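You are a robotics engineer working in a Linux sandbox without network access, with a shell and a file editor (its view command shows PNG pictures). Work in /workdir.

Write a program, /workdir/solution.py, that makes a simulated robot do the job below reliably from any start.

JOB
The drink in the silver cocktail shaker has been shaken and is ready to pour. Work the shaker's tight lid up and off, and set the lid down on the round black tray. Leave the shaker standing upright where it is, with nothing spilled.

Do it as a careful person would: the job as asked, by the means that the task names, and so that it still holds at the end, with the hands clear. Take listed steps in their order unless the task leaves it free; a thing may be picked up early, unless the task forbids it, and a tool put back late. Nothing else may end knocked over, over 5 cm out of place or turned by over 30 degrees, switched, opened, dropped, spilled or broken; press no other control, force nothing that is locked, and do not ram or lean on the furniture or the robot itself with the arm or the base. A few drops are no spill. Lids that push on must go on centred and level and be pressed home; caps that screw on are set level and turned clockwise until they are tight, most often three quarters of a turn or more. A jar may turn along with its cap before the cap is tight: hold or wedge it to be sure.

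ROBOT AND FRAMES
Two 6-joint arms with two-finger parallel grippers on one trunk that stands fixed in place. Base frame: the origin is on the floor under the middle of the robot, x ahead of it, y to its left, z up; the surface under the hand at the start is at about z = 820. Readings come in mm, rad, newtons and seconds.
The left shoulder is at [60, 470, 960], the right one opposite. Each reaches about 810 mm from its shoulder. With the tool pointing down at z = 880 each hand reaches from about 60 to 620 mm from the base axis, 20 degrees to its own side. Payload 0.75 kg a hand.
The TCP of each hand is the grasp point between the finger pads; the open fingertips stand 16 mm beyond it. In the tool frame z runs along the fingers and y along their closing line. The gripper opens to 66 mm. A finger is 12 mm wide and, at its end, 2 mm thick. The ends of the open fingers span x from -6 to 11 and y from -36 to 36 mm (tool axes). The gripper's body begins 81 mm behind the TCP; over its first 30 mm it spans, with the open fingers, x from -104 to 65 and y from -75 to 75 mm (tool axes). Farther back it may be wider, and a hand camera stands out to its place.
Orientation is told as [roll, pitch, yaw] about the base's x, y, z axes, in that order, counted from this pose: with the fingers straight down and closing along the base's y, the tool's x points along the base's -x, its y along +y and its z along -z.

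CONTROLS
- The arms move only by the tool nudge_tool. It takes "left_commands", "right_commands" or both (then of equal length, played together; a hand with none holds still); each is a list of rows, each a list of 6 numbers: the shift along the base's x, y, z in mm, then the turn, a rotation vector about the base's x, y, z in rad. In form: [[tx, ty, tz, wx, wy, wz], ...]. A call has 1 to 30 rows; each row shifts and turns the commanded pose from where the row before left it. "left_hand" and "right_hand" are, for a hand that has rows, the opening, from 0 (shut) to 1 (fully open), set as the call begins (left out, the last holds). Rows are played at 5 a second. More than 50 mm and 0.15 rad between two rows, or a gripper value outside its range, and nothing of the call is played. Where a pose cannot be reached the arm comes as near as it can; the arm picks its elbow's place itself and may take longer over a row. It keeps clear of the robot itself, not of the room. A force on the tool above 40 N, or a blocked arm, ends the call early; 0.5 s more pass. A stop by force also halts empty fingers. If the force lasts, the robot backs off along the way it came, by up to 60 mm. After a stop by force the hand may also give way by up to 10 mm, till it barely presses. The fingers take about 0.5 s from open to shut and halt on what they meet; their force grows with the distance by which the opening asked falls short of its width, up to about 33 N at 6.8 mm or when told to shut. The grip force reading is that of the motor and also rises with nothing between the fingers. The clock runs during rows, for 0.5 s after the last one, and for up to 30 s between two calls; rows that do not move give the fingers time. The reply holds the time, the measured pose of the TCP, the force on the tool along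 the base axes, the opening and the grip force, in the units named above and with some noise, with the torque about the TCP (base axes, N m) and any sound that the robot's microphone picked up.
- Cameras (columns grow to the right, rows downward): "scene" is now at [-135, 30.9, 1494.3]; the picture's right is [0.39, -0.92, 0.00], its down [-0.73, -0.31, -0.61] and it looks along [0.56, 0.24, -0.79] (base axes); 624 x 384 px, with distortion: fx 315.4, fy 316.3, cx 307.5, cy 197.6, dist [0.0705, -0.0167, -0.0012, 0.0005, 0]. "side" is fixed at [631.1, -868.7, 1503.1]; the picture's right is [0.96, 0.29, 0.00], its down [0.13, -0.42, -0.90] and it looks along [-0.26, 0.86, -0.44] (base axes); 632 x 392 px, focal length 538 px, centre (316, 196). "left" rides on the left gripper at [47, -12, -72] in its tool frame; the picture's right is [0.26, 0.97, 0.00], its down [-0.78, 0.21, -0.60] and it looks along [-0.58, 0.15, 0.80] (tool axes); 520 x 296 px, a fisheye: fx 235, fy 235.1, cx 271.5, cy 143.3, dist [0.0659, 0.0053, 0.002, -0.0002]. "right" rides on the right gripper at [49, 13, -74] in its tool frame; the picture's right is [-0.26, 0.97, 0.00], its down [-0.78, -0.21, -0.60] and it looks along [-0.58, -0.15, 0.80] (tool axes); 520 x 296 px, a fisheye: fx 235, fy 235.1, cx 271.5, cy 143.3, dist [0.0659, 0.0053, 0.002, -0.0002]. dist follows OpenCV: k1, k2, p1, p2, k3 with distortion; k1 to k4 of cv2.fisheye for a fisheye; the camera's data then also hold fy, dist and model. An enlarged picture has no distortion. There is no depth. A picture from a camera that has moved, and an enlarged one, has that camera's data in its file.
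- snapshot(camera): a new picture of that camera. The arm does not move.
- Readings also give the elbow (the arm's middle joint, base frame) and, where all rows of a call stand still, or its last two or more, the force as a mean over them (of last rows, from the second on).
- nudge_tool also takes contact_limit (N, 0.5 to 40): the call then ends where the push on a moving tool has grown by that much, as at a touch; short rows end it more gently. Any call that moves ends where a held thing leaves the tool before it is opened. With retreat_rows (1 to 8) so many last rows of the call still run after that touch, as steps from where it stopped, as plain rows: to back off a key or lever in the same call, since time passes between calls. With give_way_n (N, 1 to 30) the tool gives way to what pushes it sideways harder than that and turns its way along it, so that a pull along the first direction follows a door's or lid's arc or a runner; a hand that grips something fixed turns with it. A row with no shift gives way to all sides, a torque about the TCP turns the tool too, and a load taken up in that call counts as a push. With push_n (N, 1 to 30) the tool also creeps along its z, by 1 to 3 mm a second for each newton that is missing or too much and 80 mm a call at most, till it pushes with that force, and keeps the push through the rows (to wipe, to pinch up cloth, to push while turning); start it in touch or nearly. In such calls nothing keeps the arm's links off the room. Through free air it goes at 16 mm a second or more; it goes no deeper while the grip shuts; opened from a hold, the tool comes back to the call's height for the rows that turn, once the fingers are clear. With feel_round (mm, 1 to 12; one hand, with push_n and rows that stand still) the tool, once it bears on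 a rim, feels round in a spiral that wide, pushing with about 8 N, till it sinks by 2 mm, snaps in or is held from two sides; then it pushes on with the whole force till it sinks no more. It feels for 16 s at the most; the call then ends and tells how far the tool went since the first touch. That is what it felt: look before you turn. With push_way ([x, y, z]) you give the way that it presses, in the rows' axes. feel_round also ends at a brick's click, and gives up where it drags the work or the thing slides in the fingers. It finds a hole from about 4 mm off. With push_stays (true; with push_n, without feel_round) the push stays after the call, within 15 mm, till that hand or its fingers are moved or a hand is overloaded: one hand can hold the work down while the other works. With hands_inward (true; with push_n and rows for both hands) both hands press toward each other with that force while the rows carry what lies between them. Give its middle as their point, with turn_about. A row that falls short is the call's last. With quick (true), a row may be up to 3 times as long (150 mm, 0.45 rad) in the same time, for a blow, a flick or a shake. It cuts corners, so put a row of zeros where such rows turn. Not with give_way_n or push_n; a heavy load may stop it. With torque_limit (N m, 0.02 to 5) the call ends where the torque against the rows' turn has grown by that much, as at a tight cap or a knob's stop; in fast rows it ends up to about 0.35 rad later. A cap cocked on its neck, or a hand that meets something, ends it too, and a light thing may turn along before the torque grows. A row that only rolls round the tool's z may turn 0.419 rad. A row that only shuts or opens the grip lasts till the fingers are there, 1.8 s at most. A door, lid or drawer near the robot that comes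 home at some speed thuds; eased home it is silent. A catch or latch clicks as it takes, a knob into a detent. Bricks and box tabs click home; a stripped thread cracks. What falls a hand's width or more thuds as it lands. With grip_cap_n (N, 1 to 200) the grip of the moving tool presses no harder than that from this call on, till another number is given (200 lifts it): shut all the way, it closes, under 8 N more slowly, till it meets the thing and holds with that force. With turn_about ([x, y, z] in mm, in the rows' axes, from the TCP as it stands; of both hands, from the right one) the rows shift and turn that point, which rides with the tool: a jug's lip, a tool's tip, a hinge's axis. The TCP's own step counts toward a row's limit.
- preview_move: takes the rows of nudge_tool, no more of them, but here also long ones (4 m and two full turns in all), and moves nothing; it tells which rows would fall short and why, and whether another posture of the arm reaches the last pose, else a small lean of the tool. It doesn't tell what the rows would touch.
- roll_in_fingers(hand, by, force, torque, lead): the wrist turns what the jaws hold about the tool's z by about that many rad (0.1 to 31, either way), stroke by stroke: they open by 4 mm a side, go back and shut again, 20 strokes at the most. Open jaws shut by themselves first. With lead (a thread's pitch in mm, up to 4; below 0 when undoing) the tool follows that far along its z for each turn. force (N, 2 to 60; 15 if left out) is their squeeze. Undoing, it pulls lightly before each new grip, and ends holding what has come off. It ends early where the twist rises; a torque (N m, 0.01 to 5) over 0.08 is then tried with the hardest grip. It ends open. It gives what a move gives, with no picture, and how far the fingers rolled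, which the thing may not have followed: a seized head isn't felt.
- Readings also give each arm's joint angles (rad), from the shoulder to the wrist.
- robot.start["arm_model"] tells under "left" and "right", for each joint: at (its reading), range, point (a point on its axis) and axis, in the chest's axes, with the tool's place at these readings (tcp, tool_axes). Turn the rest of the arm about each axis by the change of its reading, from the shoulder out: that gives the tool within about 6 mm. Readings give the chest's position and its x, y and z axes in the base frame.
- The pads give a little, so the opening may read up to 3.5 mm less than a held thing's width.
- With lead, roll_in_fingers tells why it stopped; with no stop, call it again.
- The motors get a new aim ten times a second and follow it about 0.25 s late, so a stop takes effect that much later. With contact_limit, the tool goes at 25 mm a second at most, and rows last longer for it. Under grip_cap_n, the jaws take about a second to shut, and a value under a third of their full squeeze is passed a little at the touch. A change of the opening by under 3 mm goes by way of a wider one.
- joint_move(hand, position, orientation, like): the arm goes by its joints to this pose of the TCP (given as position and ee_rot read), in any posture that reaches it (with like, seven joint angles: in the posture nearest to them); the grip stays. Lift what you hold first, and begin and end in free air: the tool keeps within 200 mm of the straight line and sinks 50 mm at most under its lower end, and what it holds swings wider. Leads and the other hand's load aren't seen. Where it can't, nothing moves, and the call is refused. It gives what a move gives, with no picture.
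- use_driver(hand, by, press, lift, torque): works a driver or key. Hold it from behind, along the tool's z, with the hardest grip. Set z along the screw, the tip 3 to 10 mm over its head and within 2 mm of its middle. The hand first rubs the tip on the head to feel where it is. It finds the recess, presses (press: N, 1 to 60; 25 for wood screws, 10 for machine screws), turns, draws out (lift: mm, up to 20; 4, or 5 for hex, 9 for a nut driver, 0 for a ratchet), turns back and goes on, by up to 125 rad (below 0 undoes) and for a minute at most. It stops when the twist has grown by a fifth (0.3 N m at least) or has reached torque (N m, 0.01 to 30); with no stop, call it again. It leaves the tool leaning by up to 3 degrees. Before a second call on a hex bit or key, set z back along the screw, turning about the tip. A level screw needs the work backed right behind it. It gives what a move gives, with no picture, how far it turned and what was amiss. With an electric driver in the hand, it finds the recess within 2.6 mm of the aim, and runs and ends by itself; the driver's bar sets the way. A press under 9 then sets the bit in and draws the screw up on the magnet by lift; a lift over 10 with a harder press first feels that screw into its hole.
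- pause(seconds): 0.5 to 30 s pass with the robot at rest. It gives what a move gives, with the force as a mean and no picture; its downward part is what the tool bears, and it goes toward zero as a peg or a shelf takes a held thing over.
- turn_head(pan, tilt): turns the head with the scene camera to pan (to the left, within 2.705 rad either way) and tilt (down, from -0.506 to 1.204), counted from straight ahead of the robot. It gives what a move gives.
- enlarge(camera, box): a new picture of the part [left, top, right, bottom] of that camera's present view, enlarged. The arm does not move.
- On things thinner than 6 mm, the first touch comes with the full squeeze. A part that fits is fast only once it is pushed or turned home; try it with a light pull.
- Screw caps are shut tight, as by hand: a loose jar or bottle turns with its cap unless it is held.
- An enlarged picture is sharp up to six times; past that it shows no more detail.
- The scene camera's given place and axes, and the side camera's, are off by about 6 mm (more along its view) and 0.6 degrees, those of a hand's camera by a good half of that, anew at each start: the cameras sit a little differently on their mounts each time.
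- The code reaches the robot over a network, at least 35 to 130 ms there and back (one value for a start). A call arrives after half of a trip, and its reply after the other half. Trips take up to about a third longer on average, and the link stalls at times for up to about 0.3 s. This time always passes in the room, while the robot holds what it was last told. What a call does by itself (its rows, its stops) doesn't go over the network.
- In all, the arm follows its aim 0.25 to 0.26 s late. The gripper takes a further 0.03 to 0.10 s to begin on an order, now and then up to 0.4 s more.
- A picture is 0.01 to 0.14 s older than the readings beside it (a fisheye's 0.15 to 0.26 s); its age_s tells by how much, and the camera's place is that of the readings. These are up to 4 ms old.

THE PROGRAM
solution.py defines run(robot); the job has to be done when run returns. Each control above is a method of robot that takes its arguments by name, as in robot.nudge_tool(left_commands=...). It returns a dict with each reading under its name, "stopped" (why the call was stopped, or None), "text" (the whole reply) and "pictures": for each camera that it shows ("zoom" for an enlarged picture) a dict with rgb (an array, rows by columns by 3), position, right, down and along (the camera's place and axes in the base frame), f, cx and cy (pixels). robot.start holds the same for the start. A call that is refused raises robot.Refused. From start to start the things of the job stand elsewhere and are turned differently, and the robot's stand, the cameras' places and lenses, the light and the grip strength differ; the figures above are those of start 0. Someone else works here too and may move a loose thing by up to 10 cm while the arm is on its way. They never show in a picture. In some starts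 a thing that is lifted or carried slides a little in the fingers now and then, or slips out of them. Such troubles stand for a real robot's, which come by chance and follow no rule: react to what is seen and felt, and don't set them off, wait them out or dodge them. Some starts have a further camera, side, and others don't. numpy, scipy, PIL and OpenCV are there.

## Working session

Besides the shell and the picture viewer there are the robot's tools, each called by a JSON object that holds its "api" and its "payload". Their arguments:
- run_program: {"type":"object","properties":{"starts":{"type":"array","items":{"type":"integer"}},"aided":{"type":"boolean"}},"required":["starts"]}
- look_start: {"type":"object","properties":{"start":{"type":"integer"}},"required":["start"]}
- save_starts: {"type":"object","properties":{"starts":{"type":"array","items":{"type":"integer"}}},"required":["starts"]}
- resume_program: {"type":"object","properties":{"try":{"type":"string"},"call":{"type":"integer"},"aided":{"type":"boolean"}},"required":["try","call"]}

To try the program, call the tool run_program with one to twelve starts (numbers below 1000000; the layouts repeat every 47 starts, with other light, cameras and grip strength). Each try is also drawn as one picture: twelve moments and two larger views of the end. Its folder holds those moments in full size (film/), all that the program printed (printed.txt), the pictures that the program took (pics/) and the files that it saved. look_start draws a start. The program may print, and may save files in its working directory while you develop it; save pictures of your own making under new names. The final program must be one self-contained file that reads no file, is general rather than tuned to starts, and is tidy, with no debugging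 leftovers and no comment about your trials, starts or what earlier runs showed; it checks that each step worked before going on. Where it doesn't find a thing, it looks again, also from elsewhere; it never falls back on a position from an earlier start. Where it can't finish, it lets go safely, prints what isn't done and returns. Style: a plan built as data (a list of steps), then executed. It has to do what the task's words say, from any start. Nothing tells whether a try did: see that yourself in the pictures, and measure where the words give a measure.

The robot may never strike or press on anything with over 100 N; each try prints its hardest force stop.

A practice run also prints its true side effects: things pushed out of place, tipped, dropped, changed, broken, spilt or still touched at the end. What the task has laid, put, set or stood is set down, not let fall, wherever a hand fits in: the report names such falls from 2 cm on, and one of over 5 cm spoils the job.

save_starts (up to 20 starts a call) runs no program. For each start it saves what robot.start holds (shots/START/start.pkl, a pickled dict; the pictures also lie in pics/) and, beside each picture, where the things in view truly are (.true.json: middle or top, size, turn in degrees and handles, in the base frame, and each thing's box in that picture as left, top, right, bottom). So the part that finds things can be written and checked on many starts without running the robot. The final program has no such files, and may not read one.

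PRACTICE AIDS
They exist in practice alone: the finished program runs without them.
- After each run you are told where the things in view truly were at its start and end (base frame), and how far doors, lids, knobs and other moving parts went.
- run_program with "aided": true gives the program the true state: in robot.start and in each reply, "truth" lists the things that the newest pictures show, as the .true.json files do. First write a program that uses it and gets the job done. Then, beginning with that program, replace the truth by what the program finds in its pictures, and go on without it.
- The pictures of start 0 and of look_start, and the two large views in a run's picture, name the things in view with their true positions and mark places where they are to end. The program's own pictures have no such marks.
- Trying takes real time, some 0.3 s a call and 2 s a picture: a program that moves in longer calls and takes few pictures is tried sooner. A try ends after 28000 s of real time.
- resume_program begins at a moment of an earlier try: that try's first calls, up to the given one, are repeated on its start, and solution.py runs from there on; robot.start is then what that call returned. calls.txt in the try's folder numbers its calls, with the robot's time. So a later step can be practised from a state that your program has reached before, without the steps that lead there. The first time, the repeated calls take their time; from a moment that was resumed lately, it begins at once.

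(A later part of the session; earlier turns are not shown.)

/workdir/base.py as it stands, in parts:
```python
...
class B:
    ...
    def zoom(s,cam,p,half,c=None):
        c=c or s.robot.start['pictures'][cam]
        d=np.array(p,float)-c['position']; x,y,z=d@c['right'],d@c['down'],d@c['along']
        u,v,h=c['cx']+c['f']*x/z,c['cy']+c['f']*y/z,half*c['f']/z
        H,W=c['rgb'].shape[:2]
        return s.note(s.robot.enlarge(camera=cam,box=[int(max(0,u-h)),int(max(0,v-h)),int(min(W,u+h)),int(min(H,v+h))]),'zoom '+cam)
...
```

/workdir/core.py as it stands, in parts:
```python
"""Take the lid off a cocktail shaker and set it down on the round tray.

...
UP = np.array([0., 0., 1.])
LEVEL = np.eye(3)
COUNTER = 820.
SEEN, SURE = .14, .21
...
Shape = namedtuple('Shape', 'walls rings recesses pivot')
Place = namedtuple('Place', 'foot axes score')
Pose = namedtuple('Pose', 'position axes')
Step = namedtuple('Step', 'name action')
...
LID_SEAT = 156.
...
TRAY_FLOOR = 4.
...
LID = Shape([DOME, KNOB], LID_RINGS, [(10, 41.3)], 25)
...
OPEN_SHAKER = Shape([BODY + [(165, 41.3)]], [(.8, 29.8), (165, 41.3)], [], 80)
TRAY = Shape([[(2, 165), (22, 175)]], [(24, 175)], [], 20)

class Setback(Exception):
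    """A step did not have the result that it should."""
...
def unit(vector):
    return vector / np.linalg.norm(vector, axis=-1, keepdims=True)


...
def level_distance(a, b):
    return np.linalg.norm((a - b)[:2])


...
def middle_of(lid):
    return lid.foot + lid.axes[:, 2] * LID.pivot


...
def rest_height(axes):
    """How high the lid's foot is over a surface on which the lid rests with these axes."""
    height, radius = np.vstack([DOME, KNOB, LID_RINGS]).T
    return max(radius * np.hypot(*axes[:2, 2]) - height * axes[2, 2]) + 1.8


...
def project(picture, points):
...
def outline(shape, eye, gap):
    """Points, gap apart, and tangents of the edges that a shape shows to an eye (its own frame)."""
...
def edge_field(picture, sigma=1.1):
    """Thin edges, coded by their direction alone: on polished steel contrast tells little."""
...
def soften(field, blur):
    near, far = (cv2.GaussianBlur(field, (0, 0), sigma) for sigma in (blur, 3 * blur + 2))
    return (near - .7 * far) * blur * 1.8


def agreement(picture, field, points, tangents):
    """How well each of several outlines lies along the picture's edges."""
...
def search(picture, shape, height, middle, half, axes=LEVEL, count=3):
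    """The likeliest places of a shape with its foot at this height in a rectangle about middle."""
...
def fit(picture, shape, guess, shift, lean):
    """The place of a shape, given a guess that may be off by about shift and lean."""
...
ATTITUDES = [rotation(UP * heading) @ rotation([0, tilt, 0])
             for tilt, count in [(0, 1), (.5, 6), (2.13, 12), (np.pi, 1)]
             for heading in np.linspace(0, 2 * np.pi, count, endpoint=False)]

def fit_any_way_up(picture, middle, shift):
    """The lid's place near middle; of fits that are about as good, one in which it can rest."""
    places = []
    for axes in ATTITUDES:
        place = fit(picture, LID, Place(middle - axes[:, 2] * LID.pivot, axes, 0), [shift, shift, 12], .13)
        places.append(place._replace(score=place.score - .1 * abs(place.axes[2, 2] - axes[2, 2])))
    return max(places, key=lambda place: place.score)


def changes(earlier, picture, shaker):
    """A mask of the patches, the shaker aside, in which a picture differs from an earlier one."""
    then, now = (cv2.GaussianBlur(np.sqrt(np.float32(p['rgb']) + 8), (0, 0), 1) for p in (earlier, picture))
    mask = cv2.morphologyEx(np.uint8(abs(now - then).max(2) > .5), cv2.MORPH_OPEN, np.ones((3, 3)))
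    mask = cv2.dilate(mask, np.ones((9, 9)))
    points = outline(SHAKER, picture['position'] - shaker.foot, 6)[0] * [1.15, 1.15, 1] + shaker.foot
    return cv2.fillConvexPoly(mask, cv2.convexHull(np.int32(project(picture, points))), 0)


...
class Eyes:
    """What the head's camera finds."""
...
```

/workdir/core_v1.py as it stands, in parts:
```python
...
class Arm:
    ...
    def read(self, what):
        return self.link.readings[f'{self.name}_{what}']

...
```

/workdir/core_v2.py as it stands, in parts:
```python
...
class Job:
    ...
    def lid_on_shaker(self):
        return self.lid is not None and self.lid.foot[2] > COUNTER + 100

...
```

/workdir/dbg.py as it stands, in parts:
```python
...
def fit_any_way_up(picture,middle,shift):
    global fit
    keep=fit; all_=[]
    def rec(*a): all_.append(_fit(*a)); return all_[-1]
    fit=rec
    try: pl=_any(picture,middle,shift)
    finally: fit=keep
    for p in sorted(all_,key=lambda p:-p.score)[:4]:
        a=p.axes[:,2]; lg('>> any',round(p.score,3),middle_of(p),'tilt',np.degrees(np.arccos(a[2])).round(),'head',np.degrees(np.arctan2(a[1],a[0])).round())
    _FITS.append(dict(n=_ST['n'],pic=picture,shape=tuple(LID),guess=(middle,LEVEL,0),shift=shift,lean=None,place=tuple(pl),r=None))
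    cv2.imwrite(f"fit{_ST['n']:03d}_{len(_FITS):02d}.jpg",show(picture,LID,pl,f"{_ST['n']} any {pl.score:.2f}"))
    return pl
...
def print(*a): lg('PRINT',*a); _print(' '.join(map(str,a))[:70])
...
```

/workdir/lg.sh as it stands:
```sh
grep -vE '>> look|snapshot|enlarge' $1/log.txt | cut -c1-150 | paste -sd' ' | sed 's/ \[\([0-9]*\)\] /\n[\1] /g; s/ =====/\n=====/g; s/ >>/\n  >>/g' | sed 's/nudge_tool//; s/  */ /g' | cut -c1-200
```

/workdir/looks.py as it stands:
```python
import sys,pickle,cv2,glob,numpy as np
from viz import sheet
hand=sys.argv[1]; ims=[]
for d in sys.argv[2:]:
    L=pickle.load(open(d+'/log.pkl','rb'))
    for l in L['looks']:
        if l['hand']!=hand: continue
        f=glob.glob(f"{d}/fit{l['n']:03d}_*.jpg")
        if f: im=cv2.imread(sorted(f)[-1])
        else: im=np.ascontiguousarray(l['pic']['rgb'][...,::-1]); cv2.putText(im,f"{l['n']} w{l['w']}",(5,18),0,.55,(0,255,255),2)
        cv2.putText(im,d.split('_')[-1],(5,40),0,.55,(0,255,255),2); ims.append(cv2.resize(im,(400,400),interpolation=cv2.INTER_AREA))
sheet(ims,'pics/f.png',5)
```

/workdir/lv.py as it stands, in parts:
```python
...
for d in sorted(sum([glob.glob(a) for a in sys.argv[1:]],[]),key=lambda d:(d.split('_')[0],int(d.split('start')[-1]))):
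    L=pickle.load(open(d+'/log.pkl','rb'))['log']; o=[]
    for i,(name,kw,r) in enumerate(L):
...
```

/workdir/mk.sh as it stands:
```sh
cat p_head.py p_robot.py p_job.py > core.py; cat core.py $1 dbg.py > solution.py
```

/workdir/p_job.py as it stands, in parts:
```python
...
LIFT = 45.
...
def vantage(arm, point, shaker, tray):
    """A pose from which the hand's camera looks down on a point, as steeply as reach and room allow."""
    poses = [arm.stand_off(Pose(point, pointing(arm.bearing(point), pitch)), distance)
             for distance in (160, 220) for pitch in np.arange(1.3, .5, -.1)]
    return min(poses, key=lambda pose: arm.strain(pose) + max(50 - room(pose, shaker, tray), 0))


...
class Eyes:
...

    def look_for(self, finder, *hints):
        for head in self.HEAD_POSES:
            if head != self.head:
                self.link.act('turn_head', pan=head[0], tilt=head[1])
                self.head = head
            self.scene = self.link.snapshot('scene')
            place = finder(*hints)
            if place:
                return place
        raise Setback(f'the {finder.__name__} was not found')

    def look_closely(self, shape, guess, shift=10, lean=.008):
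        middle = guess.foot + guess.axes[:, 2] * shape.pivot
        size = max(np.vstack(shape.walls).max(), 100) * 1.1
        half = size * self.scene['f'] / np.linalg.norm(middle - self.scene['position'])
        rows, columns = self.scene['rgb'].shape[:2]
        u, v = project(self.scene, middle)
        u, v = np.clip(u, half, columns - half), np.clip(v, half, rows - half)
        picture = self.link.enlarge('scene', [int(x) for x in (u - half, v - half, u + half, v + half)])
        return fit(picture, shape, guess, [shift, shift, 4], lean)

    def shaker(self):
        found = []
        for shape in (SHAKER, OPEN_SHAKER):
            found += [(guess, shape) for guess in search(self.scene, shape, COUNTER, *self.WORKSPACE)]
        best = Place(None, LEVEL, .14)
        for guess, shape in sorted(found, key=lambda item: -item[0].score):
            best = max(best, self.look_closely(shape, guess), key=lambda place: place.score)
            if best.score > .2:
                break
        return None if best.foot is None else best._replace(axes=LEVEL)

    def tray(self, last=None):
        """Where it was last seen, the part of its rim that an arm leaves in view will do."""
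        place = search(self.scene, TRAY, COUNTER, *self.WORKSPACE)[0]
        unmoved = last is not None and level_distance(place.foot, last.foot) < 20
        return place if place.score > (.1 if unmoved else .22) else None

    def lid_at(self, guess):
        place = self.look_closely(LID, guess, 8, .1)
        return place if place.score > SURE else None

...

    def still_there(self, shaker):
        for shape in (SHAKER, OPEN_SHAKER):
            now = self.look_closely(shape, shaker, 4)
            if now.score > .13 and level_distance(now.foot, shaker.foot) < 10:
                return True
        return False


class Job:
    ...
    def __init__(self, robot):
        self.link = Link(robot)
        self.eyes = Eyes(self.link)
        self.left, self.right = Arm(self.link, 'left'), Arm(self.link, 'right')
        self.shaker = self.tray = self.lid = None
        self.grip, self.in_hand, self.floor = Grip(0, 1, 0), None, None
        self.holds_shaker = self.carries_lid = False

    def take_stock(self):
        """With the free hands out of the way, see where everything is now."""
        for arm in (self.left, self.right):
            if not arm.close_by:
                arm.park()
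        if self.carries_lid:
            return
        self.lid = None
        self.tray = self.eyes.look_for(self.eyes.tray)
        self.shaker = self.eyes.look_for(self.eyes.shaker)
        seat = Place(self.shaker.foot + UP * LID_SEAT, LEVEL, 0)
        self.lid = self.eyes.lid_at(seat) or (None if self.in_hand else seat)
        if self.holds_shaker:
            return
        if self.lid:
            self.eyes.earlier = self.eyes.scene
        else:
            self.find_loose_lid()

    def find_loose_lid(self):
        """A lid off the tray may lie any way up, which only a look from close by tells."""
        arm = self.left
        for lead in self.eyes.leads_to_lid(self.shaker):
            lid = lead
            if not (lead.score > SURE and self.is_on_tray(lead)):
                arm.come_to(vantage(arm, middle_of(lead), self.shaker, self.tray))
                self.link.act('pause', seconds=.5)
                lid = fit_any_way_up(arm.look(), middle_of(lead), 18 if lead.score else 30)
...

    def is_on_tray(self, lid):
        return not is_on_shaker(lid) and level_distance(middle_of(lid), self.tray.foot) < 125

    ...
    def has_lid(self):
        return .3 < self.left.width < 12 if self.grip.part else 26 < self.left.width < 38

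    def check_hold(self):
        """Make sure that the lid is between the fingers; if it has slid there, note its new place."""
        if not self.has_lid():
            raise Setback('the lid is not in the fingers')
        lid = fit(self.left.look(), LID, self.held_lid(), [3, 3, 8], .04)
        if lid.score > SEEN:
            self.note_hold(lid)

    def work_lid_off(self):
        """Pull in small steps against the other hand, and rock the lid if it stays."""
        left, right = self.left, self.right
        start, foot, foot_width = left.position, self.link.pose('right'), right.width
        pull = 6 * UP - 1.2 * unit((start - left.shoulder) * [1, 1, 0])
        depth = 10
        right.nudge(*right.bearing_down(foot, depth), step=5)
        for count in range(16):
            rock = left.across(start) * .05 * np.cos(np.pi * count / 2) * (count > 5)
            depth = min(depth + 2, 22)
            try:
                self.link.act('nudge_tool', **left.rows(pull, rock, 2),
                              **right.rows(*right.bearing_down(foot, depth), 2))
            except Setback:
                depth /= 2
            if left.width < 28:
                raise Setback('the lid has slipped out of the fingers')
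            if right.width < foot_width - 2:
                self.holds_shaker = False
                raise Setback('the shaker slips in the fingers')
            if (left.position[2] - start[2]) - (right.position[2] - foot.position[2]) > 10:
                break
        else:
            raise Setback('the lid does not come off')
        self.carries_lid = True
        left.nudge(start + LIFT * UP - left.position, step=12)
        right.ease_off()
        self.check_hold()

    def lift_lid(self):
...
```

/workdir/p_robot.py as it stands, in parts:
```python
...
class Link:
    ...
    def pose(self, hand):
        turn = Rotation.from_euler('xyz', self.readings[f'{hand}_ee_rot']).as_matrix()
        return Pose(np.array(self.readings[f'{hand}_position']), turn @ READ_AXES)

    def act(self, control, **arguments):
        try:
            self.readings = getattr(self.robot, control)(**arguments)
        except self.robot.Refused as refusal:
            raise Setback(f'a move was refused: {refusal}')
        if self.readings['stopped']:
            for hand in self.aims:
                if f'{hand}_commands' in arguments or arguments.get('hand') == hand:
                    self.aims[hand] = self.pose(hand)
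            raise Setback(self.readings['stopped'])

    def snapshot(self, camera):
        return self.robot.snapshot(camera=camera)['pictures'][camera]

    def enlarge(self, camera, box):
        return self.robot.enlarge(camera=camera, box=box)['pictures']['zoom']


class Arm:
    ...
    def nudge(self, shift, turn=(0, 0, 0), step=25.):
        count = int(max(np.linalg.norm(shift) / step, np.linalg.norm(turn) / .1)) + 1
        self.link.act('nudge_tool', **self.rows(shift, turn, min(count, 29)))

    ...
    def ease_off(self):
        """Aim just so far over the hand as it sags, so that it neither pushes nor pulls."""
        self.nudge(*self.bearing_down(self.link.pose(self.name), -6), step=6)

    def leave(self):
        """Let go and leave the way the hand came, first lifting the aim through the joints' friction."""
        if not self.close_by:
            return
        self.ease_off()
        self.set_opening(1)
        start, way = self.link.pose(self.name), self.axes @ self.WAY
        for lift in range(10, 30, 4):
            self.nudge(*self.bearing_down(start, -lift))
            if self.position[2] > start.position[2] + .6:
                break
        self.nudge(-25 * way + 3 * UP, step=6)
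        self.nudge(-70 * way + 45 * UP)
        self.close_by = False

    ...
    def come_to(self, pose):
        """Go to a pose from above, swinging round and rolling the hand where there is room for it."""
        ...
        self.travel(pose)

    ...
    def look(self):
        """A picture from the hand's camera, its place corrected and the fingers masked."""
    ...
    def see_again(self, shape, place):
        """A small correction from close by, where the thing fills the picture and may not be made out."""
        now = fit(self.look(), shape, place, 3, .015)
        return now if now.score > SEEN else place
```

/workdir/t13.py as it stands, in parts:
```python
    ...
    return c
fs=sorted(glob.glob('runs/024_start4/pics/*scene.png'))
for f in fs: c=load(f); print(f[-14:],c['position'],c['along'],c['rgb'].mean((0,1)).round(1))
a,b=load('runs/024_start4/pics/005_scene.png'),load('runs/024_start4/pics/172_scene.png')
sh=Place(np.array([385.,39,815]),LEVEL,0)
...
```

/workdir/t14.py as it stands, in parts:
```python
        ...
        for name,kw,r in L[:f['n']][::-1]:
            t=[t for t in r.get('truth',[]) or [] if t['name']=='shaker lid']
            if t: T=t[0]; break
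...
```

```bash
cd /workdir; python - <<'E'
s=open('p_head.py').read()
s=s.replace('''TRAY = Shape(''','''MOUTH = Shape([[(-16, 39.6), (9, 41.3)]], [(9, 41.3)], [], 9)
TRAY = Shape(''')
old=s[s.index("def fit_any_way_up"):s.index("    mask = cv2.dilate(mask")]
new='''def lid_likeness(picture, lid):
    """A lid's place, scored without the edges of any one direction, so that no straight line passes for it."""
    points, tangents = outline(LID, (picture['position'] - lid.foot) @ lid.axes, 2)
    points, tangents = points @ lid.axes.T + lid.foot, tangents @ lid.axes.T
    scores = agreement(picture, soften(edge_field(picture), 1.2), points[:, None], tangents[:, None])
    pixels = project(picture, points)
    directions = np.arctan2(*(project(picture, points + tangents) - pixels).T)
    kept = abs(np.sin(directions - np.arange(0, np.pi, np.pi / 12)[:, None])) > .42
    return lid._replace(score=float((kept @ scores / np.maximum(kept.sum(1), 15)).min()))


def fit_any_way_up(picture, middle, shift):
    """The lid's place near middle; of fits that are about as good, one in which it can rest."""
    places = []
    for axes in ATTITUDES:
        guess = Place(middle - axes[:, 2] * LID.pivot, axes, 0)
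        place = lid_likeness(picture, fit(picture, LID, guess, [shift, shift, 12], .13))
        places.append(place._replace(score=place.score - .1 * abs(place.axes[2, 2] - axes[2, 2])))
    return max(places, key=lambda place: place.score)


def changes(earlier, picture, shaker):
    """A mask of the patches, the shaker aside, in which two pictures differ by more than a slight shift."""
    then, now = (cv2.GaussianBlur(np.sqrt(np.float32(p['rgb']) + 8), (0, 0), 1) for p in (earlier, picture))
    near = np.ones((5, 5))
    excess = np.maximum(now - cv2.dilate(then, near), cv2.erode(then, near) - now).max(2)
    mask = cv2.morphologyEx(np.uint8(excess > .5), cv2.MORPH_OPEN, np.ones((3, 3)))
'''
s=s.replace(old,new).replace("mask = cv2.dilate(mask, np.ones((9, 9)))","mask = cv2.dilate(mask, np.ones((15, 15)))")
open('p_head.py','w').write(s)
E
sh mk.sh; cat > t17.py <<'E'
import json,cv2,numpy as np,sys,glob,pickle
from core import *
from multiprocessing import Pool
def load(p):
    c=json.load(open(p[:-4]+'.json')); c['rgb']=cv2.imread(p)[...,::-1]
    for k in('position','right','down','along'): c[k]=np.array(c[k])
    return c
def one(d):
    cv2.setNumThreads(1)
    fs=sorted(glob.glob(d+'/pics/*scene.png')); P=pickle.load(open(d+'/log.pkl','rb'))
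    a=load(fs[2]); b=load(fs[-1])
    if d.endswith('024_start4'): b=load(d+'/pics/172_scene.png')
    if a['along']@b['along']<.999: return d+' other head'
    T={}
    for _,_,r in P['log'][:150 if d.endswith('024_start4') else 999]:
        for t in r.get('truth',[]) or []: T[t['name']]=t
    sh=Place(np.array(T['cocktail shaker']['centre'])-[0,0,83],LEVEL,0); lid=np.array(T['shaker lid']['centre'])
    m=changes(a,b,sh); pic=dict(b,mask=m)
    c=[(p.score,lid_likeness(pic,p)) for ax in ATTITUDES for p in search(pic,LID,COUNTER+rest_height(ax),*Eyes.WORKSPACE,ax,1)]
    g=[x for x in c if level_distance(middle_of(x[1]),lid)<45]; n=[x for x in c if level_distance(middle_of(x[1]),lid)>=45]
    f=lambda l:max(((round(p.score,2),round(float(s),2),round(p.axes[2,2],1)) for s,p in l),default=None)
    return f"{d[5:]} lid {lid} t{T['shaker lid']['tilt']} mask {m.mean():.3f} true {f(g)} false {f(n)}".replace('np.float64','')
for o in Pool(2).imap(one,sorted(sum([glob.glob(a) for a in sys.argv[1:]],[]))): print(o,flush=True)
E
OMP_NUM_THREADS=1 python t17.py 'runs/024_*' 'runs/022_*' 'runs/018_*'
```

```text
018_start10 lid [422. 114. 849.] t122 mask 0.011 true (0.28, 0.38, (-1.0)) false (0.0, 0.11, (-0.5))
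018_start14 lid [478.  93. 849.] t121 mask 0.011 true (0.04, 0.08, (1.0)) false (0.05, 0.07, (-0.5))
018_start23 lid [586.  52. 849.] t121 mask 0.013 true (0.51, 0.54, (-0.5)) false (0.12, 0.14, (-0.5))
018_start7 lid [557. 121. 865.] t25 mask 0.009 true (0.14, 0.2, (-0.5)) false (0.02, 0.07, (-0.5))
022_start11 lid [481. 373. 852.] t0 mask 0.007 true (0.21, 0.26, (1.0)) false (0.07, 0.09, (-0.5))
022_start15 lid [530. 305. 852.] t0 mask 0.007 true (0.32, 0.36, (1.0)) false (-0.0, 0.1, (-0.5))
022_start16 lid [481. 380. 852.] t0 mask 0.007 true (0.17, 0.22, (-0.5)) false (0.03, 0.06, (-0.5))
022_start17 lid [472. 459. 852.] t0 mask 0.010 true (0.22, 0.27, (1.0)) false (0.13, 0.18, (-1.0))
022_start18 lid [395. 376. 852.] t0 mask 0.018 true (0.31, 0.37, (-0.5)) false (0.26, 0.32, (-1.0))
022_start19 lid [424. 334. 852.] t0 mask 0.007 true (0.21, 0.3, (1.0)) false (0.16, 0.24, (-1.0))
022_start21 lid [559. 384. 852.] t0 mask 0.004 true (0.18, 0.25, (1.0)) false (0.13, 0.18, (-1.0))
022_start22 lid [448. 442. 852.] t0 mask 0.020 true (0.2, 0.24, (1.0)) false (0.09, 0.14, (-1.0))
022_start24 lid [532. 278. 852.] t0 mask 0.011 true (0.3, 0.34, (1.0)) false (0.18, 0.22, (-1.0))
022_start25 lid [559. 350. 852.] t0 mask 0.009 true (0.24, 0.31, (1.0)) false (0.06, 0.09, (-0.5))
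022_start26 lid [546. 294. 852.] t0 mask 0.005 true (0.3, 0.32, (-0.5)) false (0.19, 0.25, (-1.0))
022_start29 lid [630. 445. 852.] t0 mask 0.008 true (0.21, 0.27, (-0.5)) false (0.01, 0.1, (-0.5))
024_start0 lid [439. 269. 852.] t0 mask 0.008 true (0.26, 0.32, (1.0)) false (0.09, 0.13, (-0.5))
024_start1 lid [509. 353. 852.] t0 mask 0.004 true (0.11, 0.19, (1.0)) false (0.1, 0.2, (-1.0))
024_start17 lid [460. 465. 852.] t0 mask 0.007 true (0.17, 0.22, (1.0)) false (0.12, 0.18, (-1.0))
024_start18 lid [391. 378. 852.] t0 mask 0.027 true (0.23, 0.29, (-0.5)) false (0.2, 0.24, (-1.0))
024_start2 lid [609. 372. 852.] t0 mask 0.005 true (0.21, 0.29, (1.0)) false None
024_start26 lid [549. 292. 852.] t0 mask 0.006 true (0.23, 0.27, (-0.5)) false (0.16, 0.21, (-1.0))
024_start3 lid [663. 328. 852.] t0 mask 0.006 true (0.27, 0.33, (1.0)) false (0.16, 0.24, (-1.0))
024_start4 lid [453. 364. 852.] t0 mask 0.006 true (0.18, 0.23, (1.0)) false (0.18, 0.21, (-1.0))
```

```bash
cd /workdir; cat > t18.py <<'E'
import pickle,numpy as np
from core import *
D=pickle.load(open('lidfits.pkl','rb'))
for x in D:
    pl=Place(*x['place'])
    if (x['cam']=='scene' and pl.foot[2]<940 and pl.axes[2,2]>.7 and x['err']<60) or x['any']:
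        print(x['run'],x['n'],x['cam'],'err',round(x['err']),'tilt',x['tilt'],'score',round(pl.score,2),round(lid_likeness(x['pic'],pl).score,2))
E
python t18.py
```

```text
014_start1 80 scene err 12 tilt 0 score 0.27 0.28
014_start2 82 scene err 10 tilt 0 score 0.28 0.27
014_start5 85 scene err 19 tilt 0 score 0.3 0.3
014_start6 86 scene err 15 tilt 0 score 0.26 0.26
017_start12 86 scene err 15 tilt 0 score 0.29 0.3
017_start13 81 scene err 12 tilt 0 score 0.32 0.33
017_start20 85 scene err 22 tilt 0 score 0.29 0.3
017_start27 83 scene err 16 tilt 0 score 0.31 0.31
017_start28 57 scene err 11 tilt 0 score 0.29 0.29
017_start8 90 scene err 11 tilt 0 score 0.27 0.27
017_start9 76 scene err 5 tilt 0 score 0.27 0.29
018_start10 84 scene err 6 tilt 122 score 0.24 0.21
018_start10 105 scene err 5 tilt 122 score 0.24 0.21
018_start10 126 scene err 5 tilt 122 score 0.24 0.23
018_start10 158 scene err 5 tilt 122 score 0.25 0.23
018_start10 180 scene err 6 tilt 122 score 0.24 0.21
018_start10 203 scene err 6 tilt 122 score 0.25 0.23
018_start10 226 scene err 5 tilt 122 score 0.25 0.24
018_start23 83 scene err 11 tilt 121 score 0.19 0.18
018_start23 106 scene err 15 tilt 121 score 0.14 0.16
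018_start23 128 scene err 11 tilt 121 score 0.18 0.18
018_start23 151 scene err 17 tilt 121 score 0.14 0.16
018_start23 172 scene err 11 tilt 121 score 0.18 0.18
018_start23 198 scene err 18 tilt 121 score 0.14 0.15
018_start23 222 scene err 12 tilt 121 score 0.2 0.2
018_start7 99 scene err 40 tilt 25 score 0.19 0.2
019_start10 10 left err 6 tilt 122 score 0.35 0.26
020_start23 10 left err 6 tilt 121 score 0.3 0.22
020_start23 70 scene err 35 tilt 120 score 0.16 0.17
020_start23 74 left err 18 tilt 120 score 0.21 0.14
021_start7 10 left err 5 tilt 121 score 0.25 0.25
021_start7 17 scene err 27 tilt 121 score 0.1 0.11
021_start7 21 left err 5 tilt 121 score 0.25 0.26
021_start7 32 left err 6 tilt 121 score 0.26 0.26
021_start7 39 scene err 34 tilt 121 score 0.11 0.1
021_start7 43 left err 5 tilt 121 score 0.25 0.26
024_start1 92 left err 9 tilt 0 score 0.22 0.21
024_start4 154 left err 208 tilt 0 score 0.18 0.02
024_start4 159 left err 409 tilt 0 score 0.23 -0.01
024_start4 169 left err 208 tilt 0 score 0.22 0.01
024_start4 195 left err 206 tilt 0 score 0.24 0.01
```

```bash
cd /workdir; sh lg.sh runs/024_start18 | awk '/===== grip_lid/{c++} c==1' | head -32 | cut -c1-190; ls runs/024_start18/*.jpg | head -20; python looks.py left runs/024_start18
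```

```text
===== grip_lid
[33] joint_move t=49.1 l c[ 262.7 79.5 1051.7] p[ 260.7 83.5 1044.6] F[-6.9 10.9 -2.1] w66.1 g0.0 q[ 0. 20. -6.] T shaker[337.0, -48.0, 903.0] y113.0 t0 er lid[337.0, -48.0, 1005.0] y113.0 t
[34] t=50.8 l c[0. 0. 0.] p[ 261.2 82.4 1044.7] F[-5.1 7.8 -1.4] w66.1 g0.0 q[ 0. 20. -6.] T shaker[337.0, -47.0, 903.0] y113.0 t0 er lid[337.0, -47.0, 1005.0] y113.0 t0
 >> fit 0.287 [ 331.4 -55. 1003.9] d [ 8.7 -8.6 10.4] tilt [-2.1 -0.2]
 >> grip 40.0 1 0 cost 0.02 lid [332.3 -54.9 978.9] [ -4. -0. 100.]
[36] t=54.1 l c[ 34.6 -66.9 8.1] p[ 296.6 15.4 1053. ] F[-5.6 13.5 -4.6] w66.1 g0.1 q[-0. 25. -2.]
 >> fit 0.292 [ 334.3 -52.7 1003.6] d [ 2.8 2.3 -0.3] tilt [-1.6 -0.9]
[38] t=56.2 l c[ 16.8 -28.3 -9.5] p[ 311.3 -13.2 1042.1] F[-9.3 12.9 -3.6] w66.1 g0.0 q[-0. 25. -2.]
 >> fit 0.246 [ 334. -52.6 1003.4] d [-0.3 0.2 -0.1] tilt [-1.4 -1.1]
[40] t=59.0 l c[ 11.7 -19.5 -4.7] p[ 323.1 -32.8 1037.6] F[-9.3 13.9 -4.6] w66.1 g0.1 q[ 0. 26. -3.]
 >> fit 0.208 [ 340. -65. 1001.5] d [ 6. -12.4 -1.9] tilt [-2.9 -1. ]
[42] t=62.4 l c[ 14.9 -31.4 -7.6] p[ 339.5 -63.9 1029.1] F[-8.3 16.3 -3.6] w66.1 g0.0 q[ 0. 28. -5.]
[43] t=63.4 l c[-1.3 -0.7 0. ] p[ 339.6 -64.3 1029.3] F[-7.2 16.3 -3.1] w66.1 g0.1 q[ 0. 28. -5.]
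[44] t=64.5 l c[-1.2 -0.6 0. ] p[ 338.3 -65.1 1029. ] F[-4.8 11.9 -1.3] w66.1 g0.1 q[ 0. 28. -4.]
[45] t=66.8 l c[0. 0. 0.] p[ 338.7 -65.9 1030.2] F[-6.4 10.1 -0.2] w27.9 g27.9 q[ 0. 28. -4.]
 >> fit 0.199 [ 339.2 -65.2 1002.7] d [-0.8 -0.3 1.2] tilt [-0.6 -5.4]
===== work_lid_off
[47] t=69.3 r c[ -3.7 -5.1 -15.8] p[351.2 -62.7 840.4] F[-5.6 -6.3 11.6] w63.2 g28.5 q[ 0. -39. -1.]
[48] t=70.6 l c[-0.6 1.1 6. ] p[ 339.1 -64.9 1029.9] F[-2.9 5.3 -0.4] w27.9 g27.9 q[ 0. 29. -4.] r c[-0.4 -0.6 -2. ] p[351.2 -62.5 840.4] F[-3.1 -3.6 15.9] w63.2 g28.1 q[ -0. -39. -1.] T sha
===== SETBACK in work_lid_off the lid has slipped out of the fingers PRINT Could not work the lid off: the lid has slipped out of the fingers
===== stand_back
[49] t=71.8 l c[ 2.5 0.1 -8.2] p[ 339.6 -65.9 1030.1] F[-0.1 1.8 4.6] w27.9 g27.6 q[ 0. 29. -4.] T shaker[338.0, -47.0, 903.0] y113.0 t0 er lid[337.0, -47.0, 1005.0] y113.0 t0
[50] t=73.7 l c[0. 0. 0.] p[ 340.3 -65.7 1029.5] F[-2.2 4.8 2. ] w65.7 g0.0 q[-1. 29. -3.] T shaker[338.0, -47.0, 903.0] y113.0 t0 er lid[338.0, -47.0, 1005.0] y113.0 t0
[51] t=74.8 l c[ 1.9 -2. 3.6] p[ 340.7 -67.3 1030.5] F[-1.8 4.3 2.3] w65.7 g0.1 q[-0. 28. -4.]
[52] t=76.6 l c[-10.6 21.7 9.6] p[ 331.5 -50.3 1021.3] F[ 9.3 -18.1 1.2] w65.7 g0.1 q[-0. 27. -4.]
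[53] t=78.3 l c[-29.6 60.6 63.6] p[ 304.8 8.5 1091.2] F[ 6.9 -15.6 1.5] w65.7 g0.1 q[ 0. 34. -5.]
===== take_stock
[54] joint_move t=80.3 l c[ 390. 470. 1160.] p[ 395. 468.6 1152.4] F[11.1 0. 6.1] w65.7 g0.0 q[ 0. 56. -0.] T shaker[338.0, -47.0, 903.0] y113.0 t0 er lid[338.0, -46.0, 1005.0] y113.0 t0
 >> search 20 [ 0. 0. 100.] [([395, 355], 0.41), ([380, -170], 0.13), ([425, 560], 0.11)] T shaker[338.0, -46.0, 903.0] y113.0 t0 er lid[338.0, -46.0, 1005.0] y113.0 t0
 >> search 80 [ 0. 0. 100.] [([320, -45], 0.26), ([365, 635], 0.16), ([200, -225], 0.15)]
 >> search 80 [ 0. 0. 100.] [([365, 635], 0.19), ([320, -45], 0.19), ([200, -225], 0.15)]
 >> fit 0.209 [328.9 -45.2 892. ] d [ 8.9 -0.2 -8. ] tilt [ 0. -0.1]
runs/024_start18/fit006_01.jpg
runs/024_start18/fit007_02.jpg
runs/024_start18/fit011_03.jpg
runs/024_start18/fit014_04.jpg
runs/024_start18/fit016_05.jpg
runs/024_start18/fit018_06.jpg
runs/024_start18/fit019_07.jpg
runs/024_start18/fit035_08.jpg
runs/024_start18/fit037_09.jpg
runs/024_start18/fit039_10.jpg
runs/024_start18/fit041_11.jpg
runs/024_start18/fit046_12.jpg
runs/024_start18/fit057_13.jpg
runs/024_start18/fit058_14.jpg
runs/024_start18/fit063_15.jpg
runs/024_start18/fit065_16.jpg
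runs/024_start18/fit067_17.jpg
runs/024_start18/fit069_18.jpg
runs/024_start18/fit072_19.jpg
runs/024_start18/fit082_20.jpg
```

View /workdir/pics/f.png

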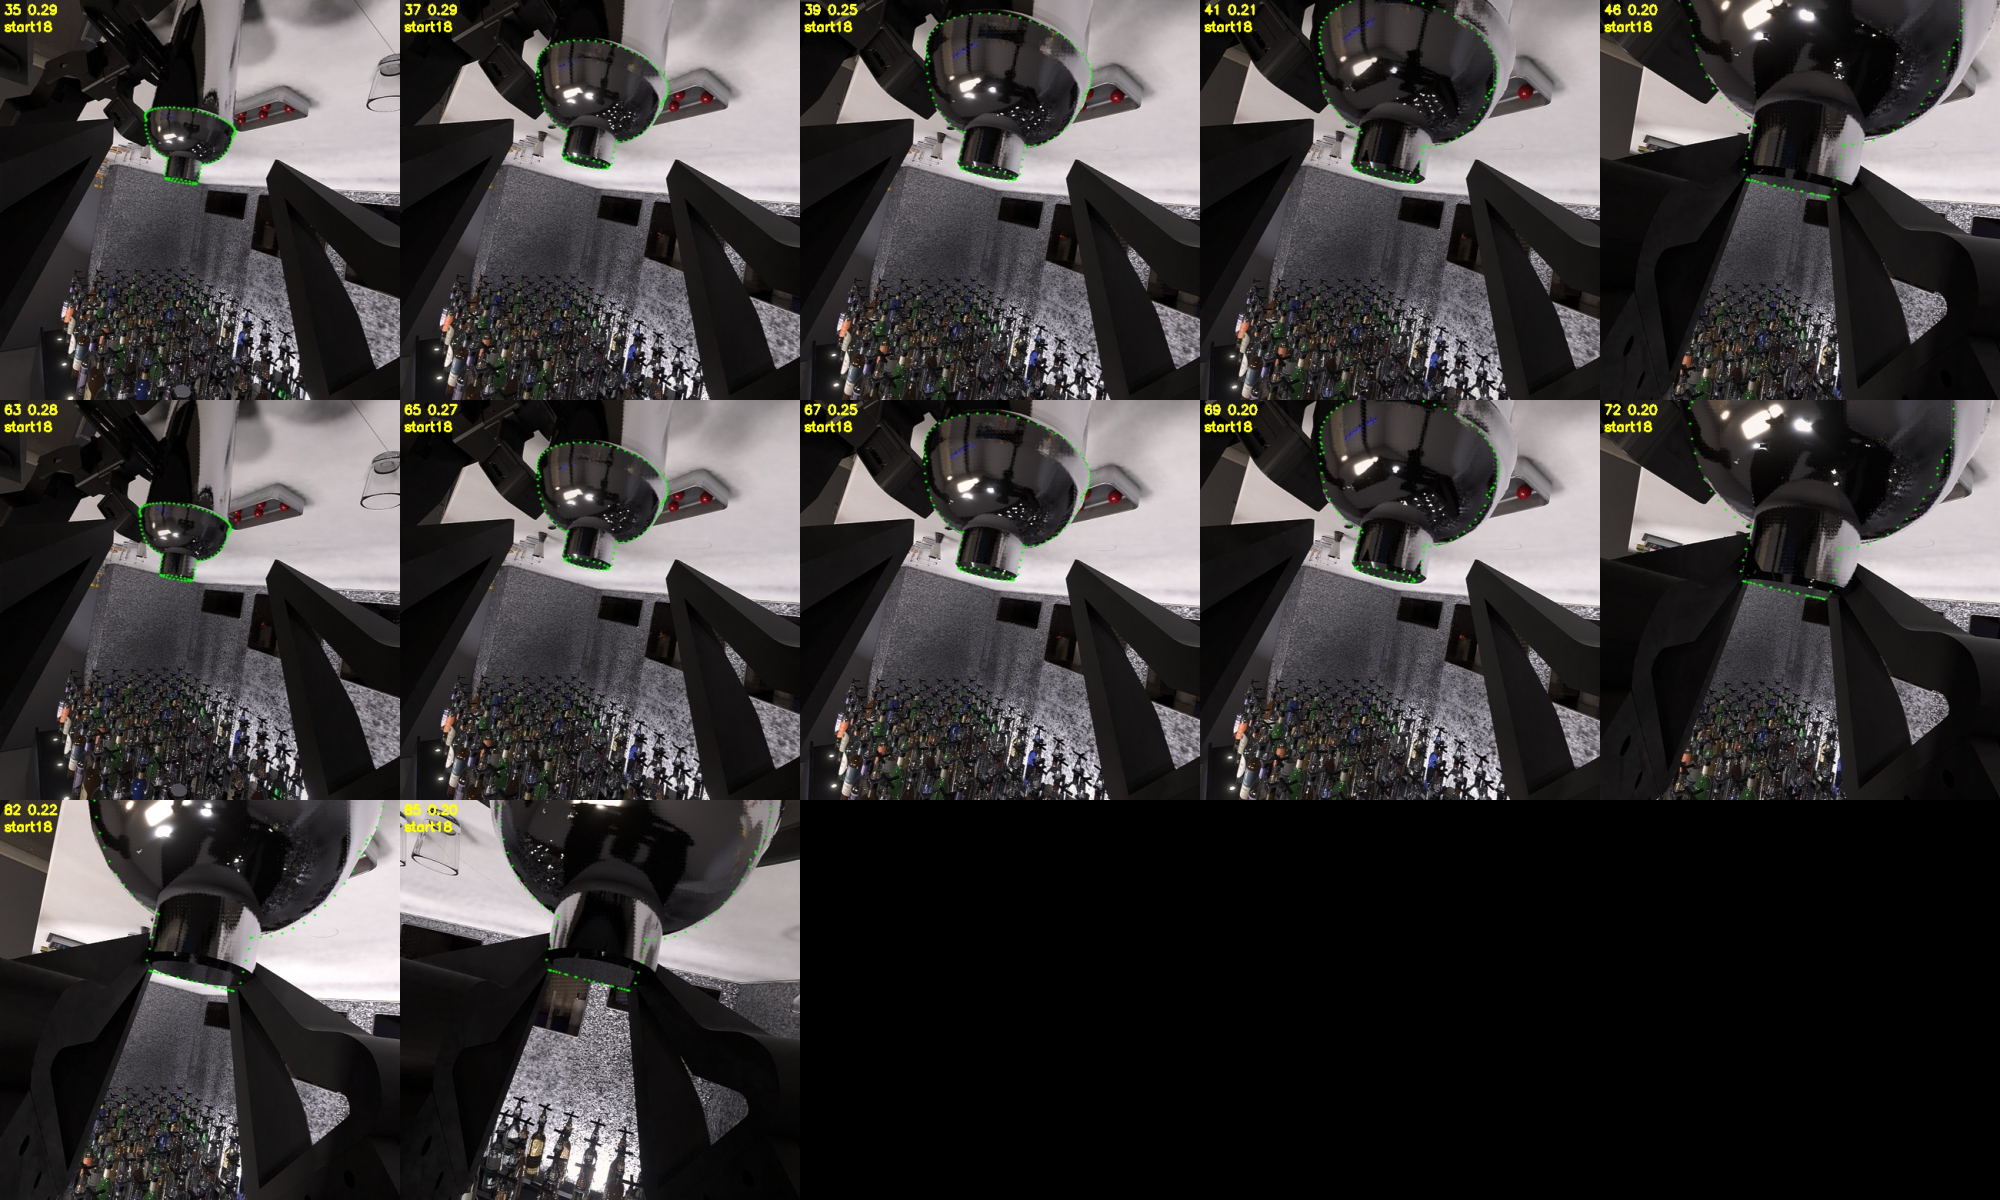

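```bash
cd /workdir; cat > dd.py <<'E'
import sys,pickle,glob,numpy as np
np.set_printoptions(precision=0,suppress=True,linewidth=220)
for d in sorted(sum([glob.glob(a) for a in sys.argv[1:]],[]),key=lambda d:(d.split('_')[0],int(d.split('start')[-1]))):
    P=pickle.load(open(d+'/log.pkl','rb')); L=P['log']; o=[]
    for f in P['fits']:
        if f['n']>len(L): continue
        cam=L[f['n']-1][1].get('camera')
        if cam not in('left','right') or f['lean'] is None: continue
        g=lambda p:p[0]+p[1][:,2]*f['shape'][-1]
        s=1 if cam=='left' else -1
        u=(g(f['place'])-[60,470*s,0])*[1,1,0]; u/=np.linalg.norm(u); F=np.c_[u,np.cross([0,0,1],u),[0,0,1]]
        x=(g(f['place'])-g(f['guess']))@F
        if np.size(f['shift'])>1: o.append(f"[w{f['r']['left_width']}]"); break
        o.append(f"{cam[0]}{x[0]:.0f},{x[1]:.0f},{x[2]:.0f}")
    print(d[5:],' '.join(o))
E
python dd.py 'runs/022_*' 'runs/023_*' 'runs/024_*'
```

```text
022_start11 r1,9,-2 r1,-1,-2 r-1,-1,-0 l13,0,-10 l-2,-1,1 l-1,1,-0 l-1,2,-0 [w31.9]
022_start15 r-5,-0,17 r-2,-1,-2 r-1,1,-2 l5,-6,8 l-2,3,0 l0,1,-1 l-1,0,0 [w31.7]
022_start16 r-2,-22,-12 r3,-2,2 r-2,2,2 l15,4,-15 l-3,0,3 l-1,0,1 l-0,0,1 [w32.6]
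022_start17 r-6,32,13 r2,-1,-0 r-1,-0,-1 l-11,-6,8 l-2,-1,1 l-0,0,-1 l-0,0,0 [w32.2]
022_start18 r6,-35,-2 r2,3,1 r3,1,1 l13,5,10 l-3,2,-0 l-1,-0,-1 l0,1,0 [w32.5]
022_start19 r15,-5,1 r-1,2,2 r-1,1,1 l-5,22,-6 l-1,-1,3 l-0,-0,1 l-1,-1,2 [w32.6]
022_start21 r2,-13,11 r-1,1,-1 r4,2,-1 l7,-2,-7 l-1,2,3 l0,3,1 l0,1,1 [w31.9]
022_start22 r-0,29,2 r3,-2,-0 r-1,-3,-0 l3,4,-4 l-2,-0,2 l1,1,1 l-1,-0,1 [w32.6]
022_start24 r1,-32,-6 r1,2,2 r6,-1,4 l11,15,3 l-4,0,1 l-0,-1,-1 l-1,0,1 [w32.2]
022_start25 r-5,32,17 r1,-1,-1 r-2,-1,-2 l-12,-3,4 l-1,-2,1 l-0,-1,-0 l-1,-0,-0 [w32.0]
022_start26 r8,17,-2 r1,-1,1 r-2,-1,1 l-7,2,-3 l-1,1,1 l1,1,1 l-0,1,0 [w31.6]
022_start29 r2,16,12 r1,-0,-3 r-2,-0,-2 l1,-6,-8 l-1,2,1 l0,1,1 l0,1,0 [w32.5]
023_start16 r-0,-24,-15 r3,-3,3 r-2,2,1 l16,5,-16 l-3,0,3 l-0,0,1 l0,0,1 [w32.7]
023_start17 r-9,34,15 r3,-1,-1 r-1,-1,-1 l-10,-6,7 l-2,-0,1 l0,0,1 l-0,-0,0 [w31.8]
023_start18 r7,-36,-3 r3,3,2 r2,1,2 l12,6,9 l-0,3,-1 l-0,0,-0 l-0,-0,-0 [w32.3]
023_start24 r2,-31,-7 r1,2,2 r-2,2,1 l8,8,4 l-3,1,-0 l-0,-0,-0 l0,1,-1 [w32.3]
023_start25 r-4,32,17 r2,-1,-2 r-3,-1,-2 l-10,-5,4 l-2,-1,0 l0,-1,-0 l-0,-0,-0 [w31.7]
023_start26 r7,18,0 r2,1,1 r-2,-2,1 l-7,2,-3 l-1,2,1 l-1,1,1 l-0,0,1 [w31.6]
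024_start0 r4,-11,7 r0,1,0 r4,-1,-3 l-4,12,4 l-0,5,1 l0,1,0 l-0,0,-0 [w31.9]
024_start1 r2,-7,-7 r4,0,2 r-0,-1,1 l2,0,1 l1,-5,3 l-2,1,-2 l1,-0,0 [w30.4]
024_start2 r-8,-19,8 r7,-1,3 r0,3,-4 l11,8,1 l-1,-1,-3 l-1,0,-1 l-1,-0,-0 [w31.3]
024_start3 r9,-25,9 r-2,2,-3 r-2,1,-0 l9,18,-12 l-3,-0,2 l-1,0,2 l-0,-0,0 [w32.2]
024_start4 r-1,-31,-1 r3,2,1 r-1,2,2 l4,12,2 l0,-1,3 l-0,-1,1 l0,-1,0 [w31.2]
024_start17 r-6,32,13 r2,-1,-1 r-1,-1,-0 l-8,-6,7 l-3,-0,1 l-1,-0,1 l0,-0,0 [w32.3]
024_start18 r6,-35,-3 r3,3,2 r4,0,1 l12,4,10 l-1,4,-0 l-0,-0,-0 l14,-0,-2 [w27.9]
024_start26 r10,14,-5 r1,-0,1 r-2,-1,1 l-6,3,-4 l-1,1,2 l0,1,1 l-1,0,1 [w32.1]
```

```bash
cd /workdir; python - <<'E'
s=open('p_robot.py').read()
old=s[s.index("        if self.readings['stopped']:"):s.index("    def snapshot")]
new='''        stop = self.readings['stopped']
        if stop:
            for hand in self.aims:
                if f'{hand}_commands' in arguments or arguments.get('hand') == hand or f'({hand} hand)' in stop:
                    self.aims[hand] = self.pose(hand)
            raise Setback(stop)

'''
s=s.replace(old,new)
s=s.replace("-25 * way + 3 * UP","-25 * way + 13 * UP")
s=s.replace("return now if now.score > SEEN else place","return now if now.score > SEEN and np.linalg.norm(now.foot - place.foot) < 4 else place")
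open('p_robot.py','w').write(s)

s=open('p_job.py').read()
old=s[s.index("    def look_for(self"):s.index("    def look_closely")]
new='''    def look_from(self, head):
        if head != self.head:
            self.link.act('turn_head', pan=head[0], tilt=head[1])
            self.head = head
        self.scene = self.link.snapshot('scene')

    def look_for(self, finder, *hints):
        for head in self.HEAD_POSES:
            self.look_from(head)
            place = finder(*hints)
            if place:
                return place
        raise Setback(f'the {finder.__name__} was not found')

'''
s=s.replace(old,new)
old=s[s.index("    def look_closely"):s.index("    def shaker(self)")]
new='''    def zoom(self, point, size):
        half = size * self.scene['f'] / np.linalg.norm(point - self.scene['position'])
        rows, columns = self.scene['rgb'].shape[:2]
        u, v = project(self.scene, point)
        u, v = np.clip(u, half, columns - half), np.clip(v, half, rows - half)
        return self.link.enlarge('scene', [int(x) for x in (u - half, v - half, u + half, v + half)])

    def look_closely(self, shape, guess, shift=10):
        picture = self.zoom(guess.foot + UP * shape.pivot, 1.1 * np.vstack(shape.walls).max())
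        return fit(picture, shape, guess, [shift, shift, 4], .008)

'''
s=s.replace(old,new)
old=s[s.index("    def lid_at(self"):s.index("    def still_there")]
new='''    def lid_on_shaker(self, shaker):
        """The lid, seated or askew, unless the shaker shows its open mouth."""
        seat = Place(shaker.foot + UP * LID_SEAT, LEVEL, 0)
        picture = self.zoom(middle_of(seat), 110)
        lid = fit(picture, LID, seat, [10, 10, 4], .1)
        if fit(picture, MOUTH, seat, [10, 10, 5], .008).score > max(lid.score, SURE):
            return None
        self.earlier = self.earlier or (self.head, self.scene)
        return lid if lid.score > SURE else seat

    def lid_on_tray(self, tray):
        for guess in search(self.scene, LID, COUNTER + TRAY_FLOOR, tray.foot, (100, 100), count=2):
            lid = fit(self.zoom(middle_of(guess), 110), LID, guess, [8, 8, 4], .05)
            if lid.score > SURE:
                return lid
        return None

    def leads_to_lid(self, shaker):
        """Where a loose lid may be: where the picture has changed since it sat on the shaker, or behind that."""
        picture = self.scene
        if self.earlier:
            self.look_from(self.earlier[0])
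            picture = dict(self.scene, mask=changes(self.earlier[1], self.scene, shaker))
        guesses = [search(picture, LID, COUNTER + rest_height(axes), *self.WORKSPACE, axes)[0] for axes in ATTITUDES]
        guess = max((lid_likeness(picture, guess) for guess in guesses), key=lambda place: place.score)
        behind = unit((shaker.foot - picture['position']) * [1, 1, 0])
        return ([guess] * (guess.score > .1)
                + [Place(shaker.foot + distance * behind, LEVEL, 0) for distance in (110, 210)])

'''
s=s.replace(old,new)
old=s[s.index("        self.lid = None\n        self.tray"):s.index("    def is_on_tray")]
new='''        self.tray = self.eyes.look_for(self.eyes.tray)
        if not self.holds_shaker:
            self.shaker = self.eyes.look_for(self.eyes.shaker)
        self.lid = self.eyes.lid_on_shaker(self.shaker)
        if not (self.lid or self.holds_shaker):
            self.lid = self.eyes.lid_on_tray(self.tray) or self.find_loose_lid()

    def find_loose_lid(self):
        """A fallen lid may lie any way up, which only a look from close by tells."""
        arm = self.left
        for lead in self.eyes.leads_to_lid(self.shaker):
            arm.come_to(vantage(arm, middle_of(lead), self.shaker, self.tray))
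            self.link.act('pause', seconds=.5)
            lid = fit_any_way_up(arm.look(), middle_of(lead), 18 if lead.score else 30)
            if lid.score > SEEN:
                return lid
        raise Setback('the lid was not found')

'''
s=s.replace(old,new)
s=s.replace("else 26 < self.left.width < 38","else 20 < self.left.width < 38")
s=s.replace('''            if left.width < 28:
                raise Setback('the lid has slipped out of the fingers')''','''            if left.width < 28.5:
                raise Setback('the knob is not well between the fingers')''')
s=s.replace('''        left.nudge(start + LIFT * UP - left.position, step=12)
        right.ease_off()
        self.check_hold()''','''        right.ease_off()
        left.nudge(start + LIFT * UP - left.position, step=12)
        self.check_hold()''')
open('p_job.py','w').write(s)
E
sh mk.sh; cat x1.py; cat rs.sh x2.py; grep -n "in_hand" p_job.py
```

```text
_carry=Job.clear_shaker
def _drop(self):
    if getattr(self,'dropped',0): return _carry(self)
    self.dropped=1
    rng=np.random.default_rng(int(abs(self.left.position.sum())*1000)%100000)
    d=rng.uniform(15,150); arm=self.left
    arm.nudge(d*unit((self.tray.foot-arm.position)*[1,1,0]))
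    arm.set_opening(1); self.link.act('pause',seconds=1)
    raise Setback(f'practice drop at {d:.0f}')
Job.clear_shaker=_drop
sed "s/RUN/$1/" x2.tpl > x2.py; sh mk.sh x2.py
import json as _js,glob as _gl
_init=Job.__init__
def _i(s,robot):
    _init(s,robot)
    f=sorted(_gl.glob('/workdir/runs/018_start7/pics/*_scene.png'))[2]
    c=_js.load(open(f[:-3]+'json')); c['rgb']=cv2.imread(f)[...,::-1]
    s.eyes.earlier=c; s.in_hand=Place(np.zeros(3),LEVEL,0)
Job.__init__=_i
ROUNDS=4
184:        self.grip, self.in_hand, self.floor = Grip(0, 1, 0), None, None
262:        return Place(arm.position + arm.axes @ self.in_hand.foot, arm.axes @ self.in_hand.axes, 0)
266:        self.in_hand = Place((lid.foot - arm.position) @ arm.axes, arm.axes.T @ lid.axes, 0)
321:        foot = self.tray.foot + UP * (TRAY_FLOOR + rest_height(axes @ self.in_hand.axes) + self.HOVER)
323:            position = foot - axes @ self.in_hand.foot - short * unit((foot - arm.shoulder) * [1, 1, 0])
```

```bash
cd /workdir; python - <<'E'
s=open('p_job.py').read()
s=s.replace('''        right.ease_off()
        left.nudge(start + LIFT * UP - left.position, step=12)
''','''        left.nudge(start + LIFT * UP - left.position, step=12)
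        right.ease_off()
''')
s=s.replace("        self.earlier = self.earlier or (self.head, self.scene)\n","")
s=s.replace('''        if not (self.lid or self.holds_shaker):
            self.lid = self.eyes.lid_on_tray(self.tray) or self.find_loose_lid()
''','''        if self.holds_shaker:
            return
        if self.lid:
            self.eyes.earlier = self.eyes.head, self.eyes.scene
        else:
            self.lid = self.eyes.lid_on_tray(self.tray) or self.find_loose_lid()
''')
open('p_job.py','w').write(s)
s=open('dbg.py').read()
s=s.replace("    for p in sorted(all_,key=lambda p:-p.score)[:4]:","    for p in sorted([lid_likeness(picture,p) for p in all_],key=lambda p:-p.score)[:3]:")
open('dbg.py','w').write(s)
E
sed -i "s/s.eyes.earlier=c;/s.eyes.earlier=(Eyes.HEAD_POSES[0],c);/" x2.tpl; sh mk.sh x1.py; python -c "import solution"
```

```text
(no output)
```

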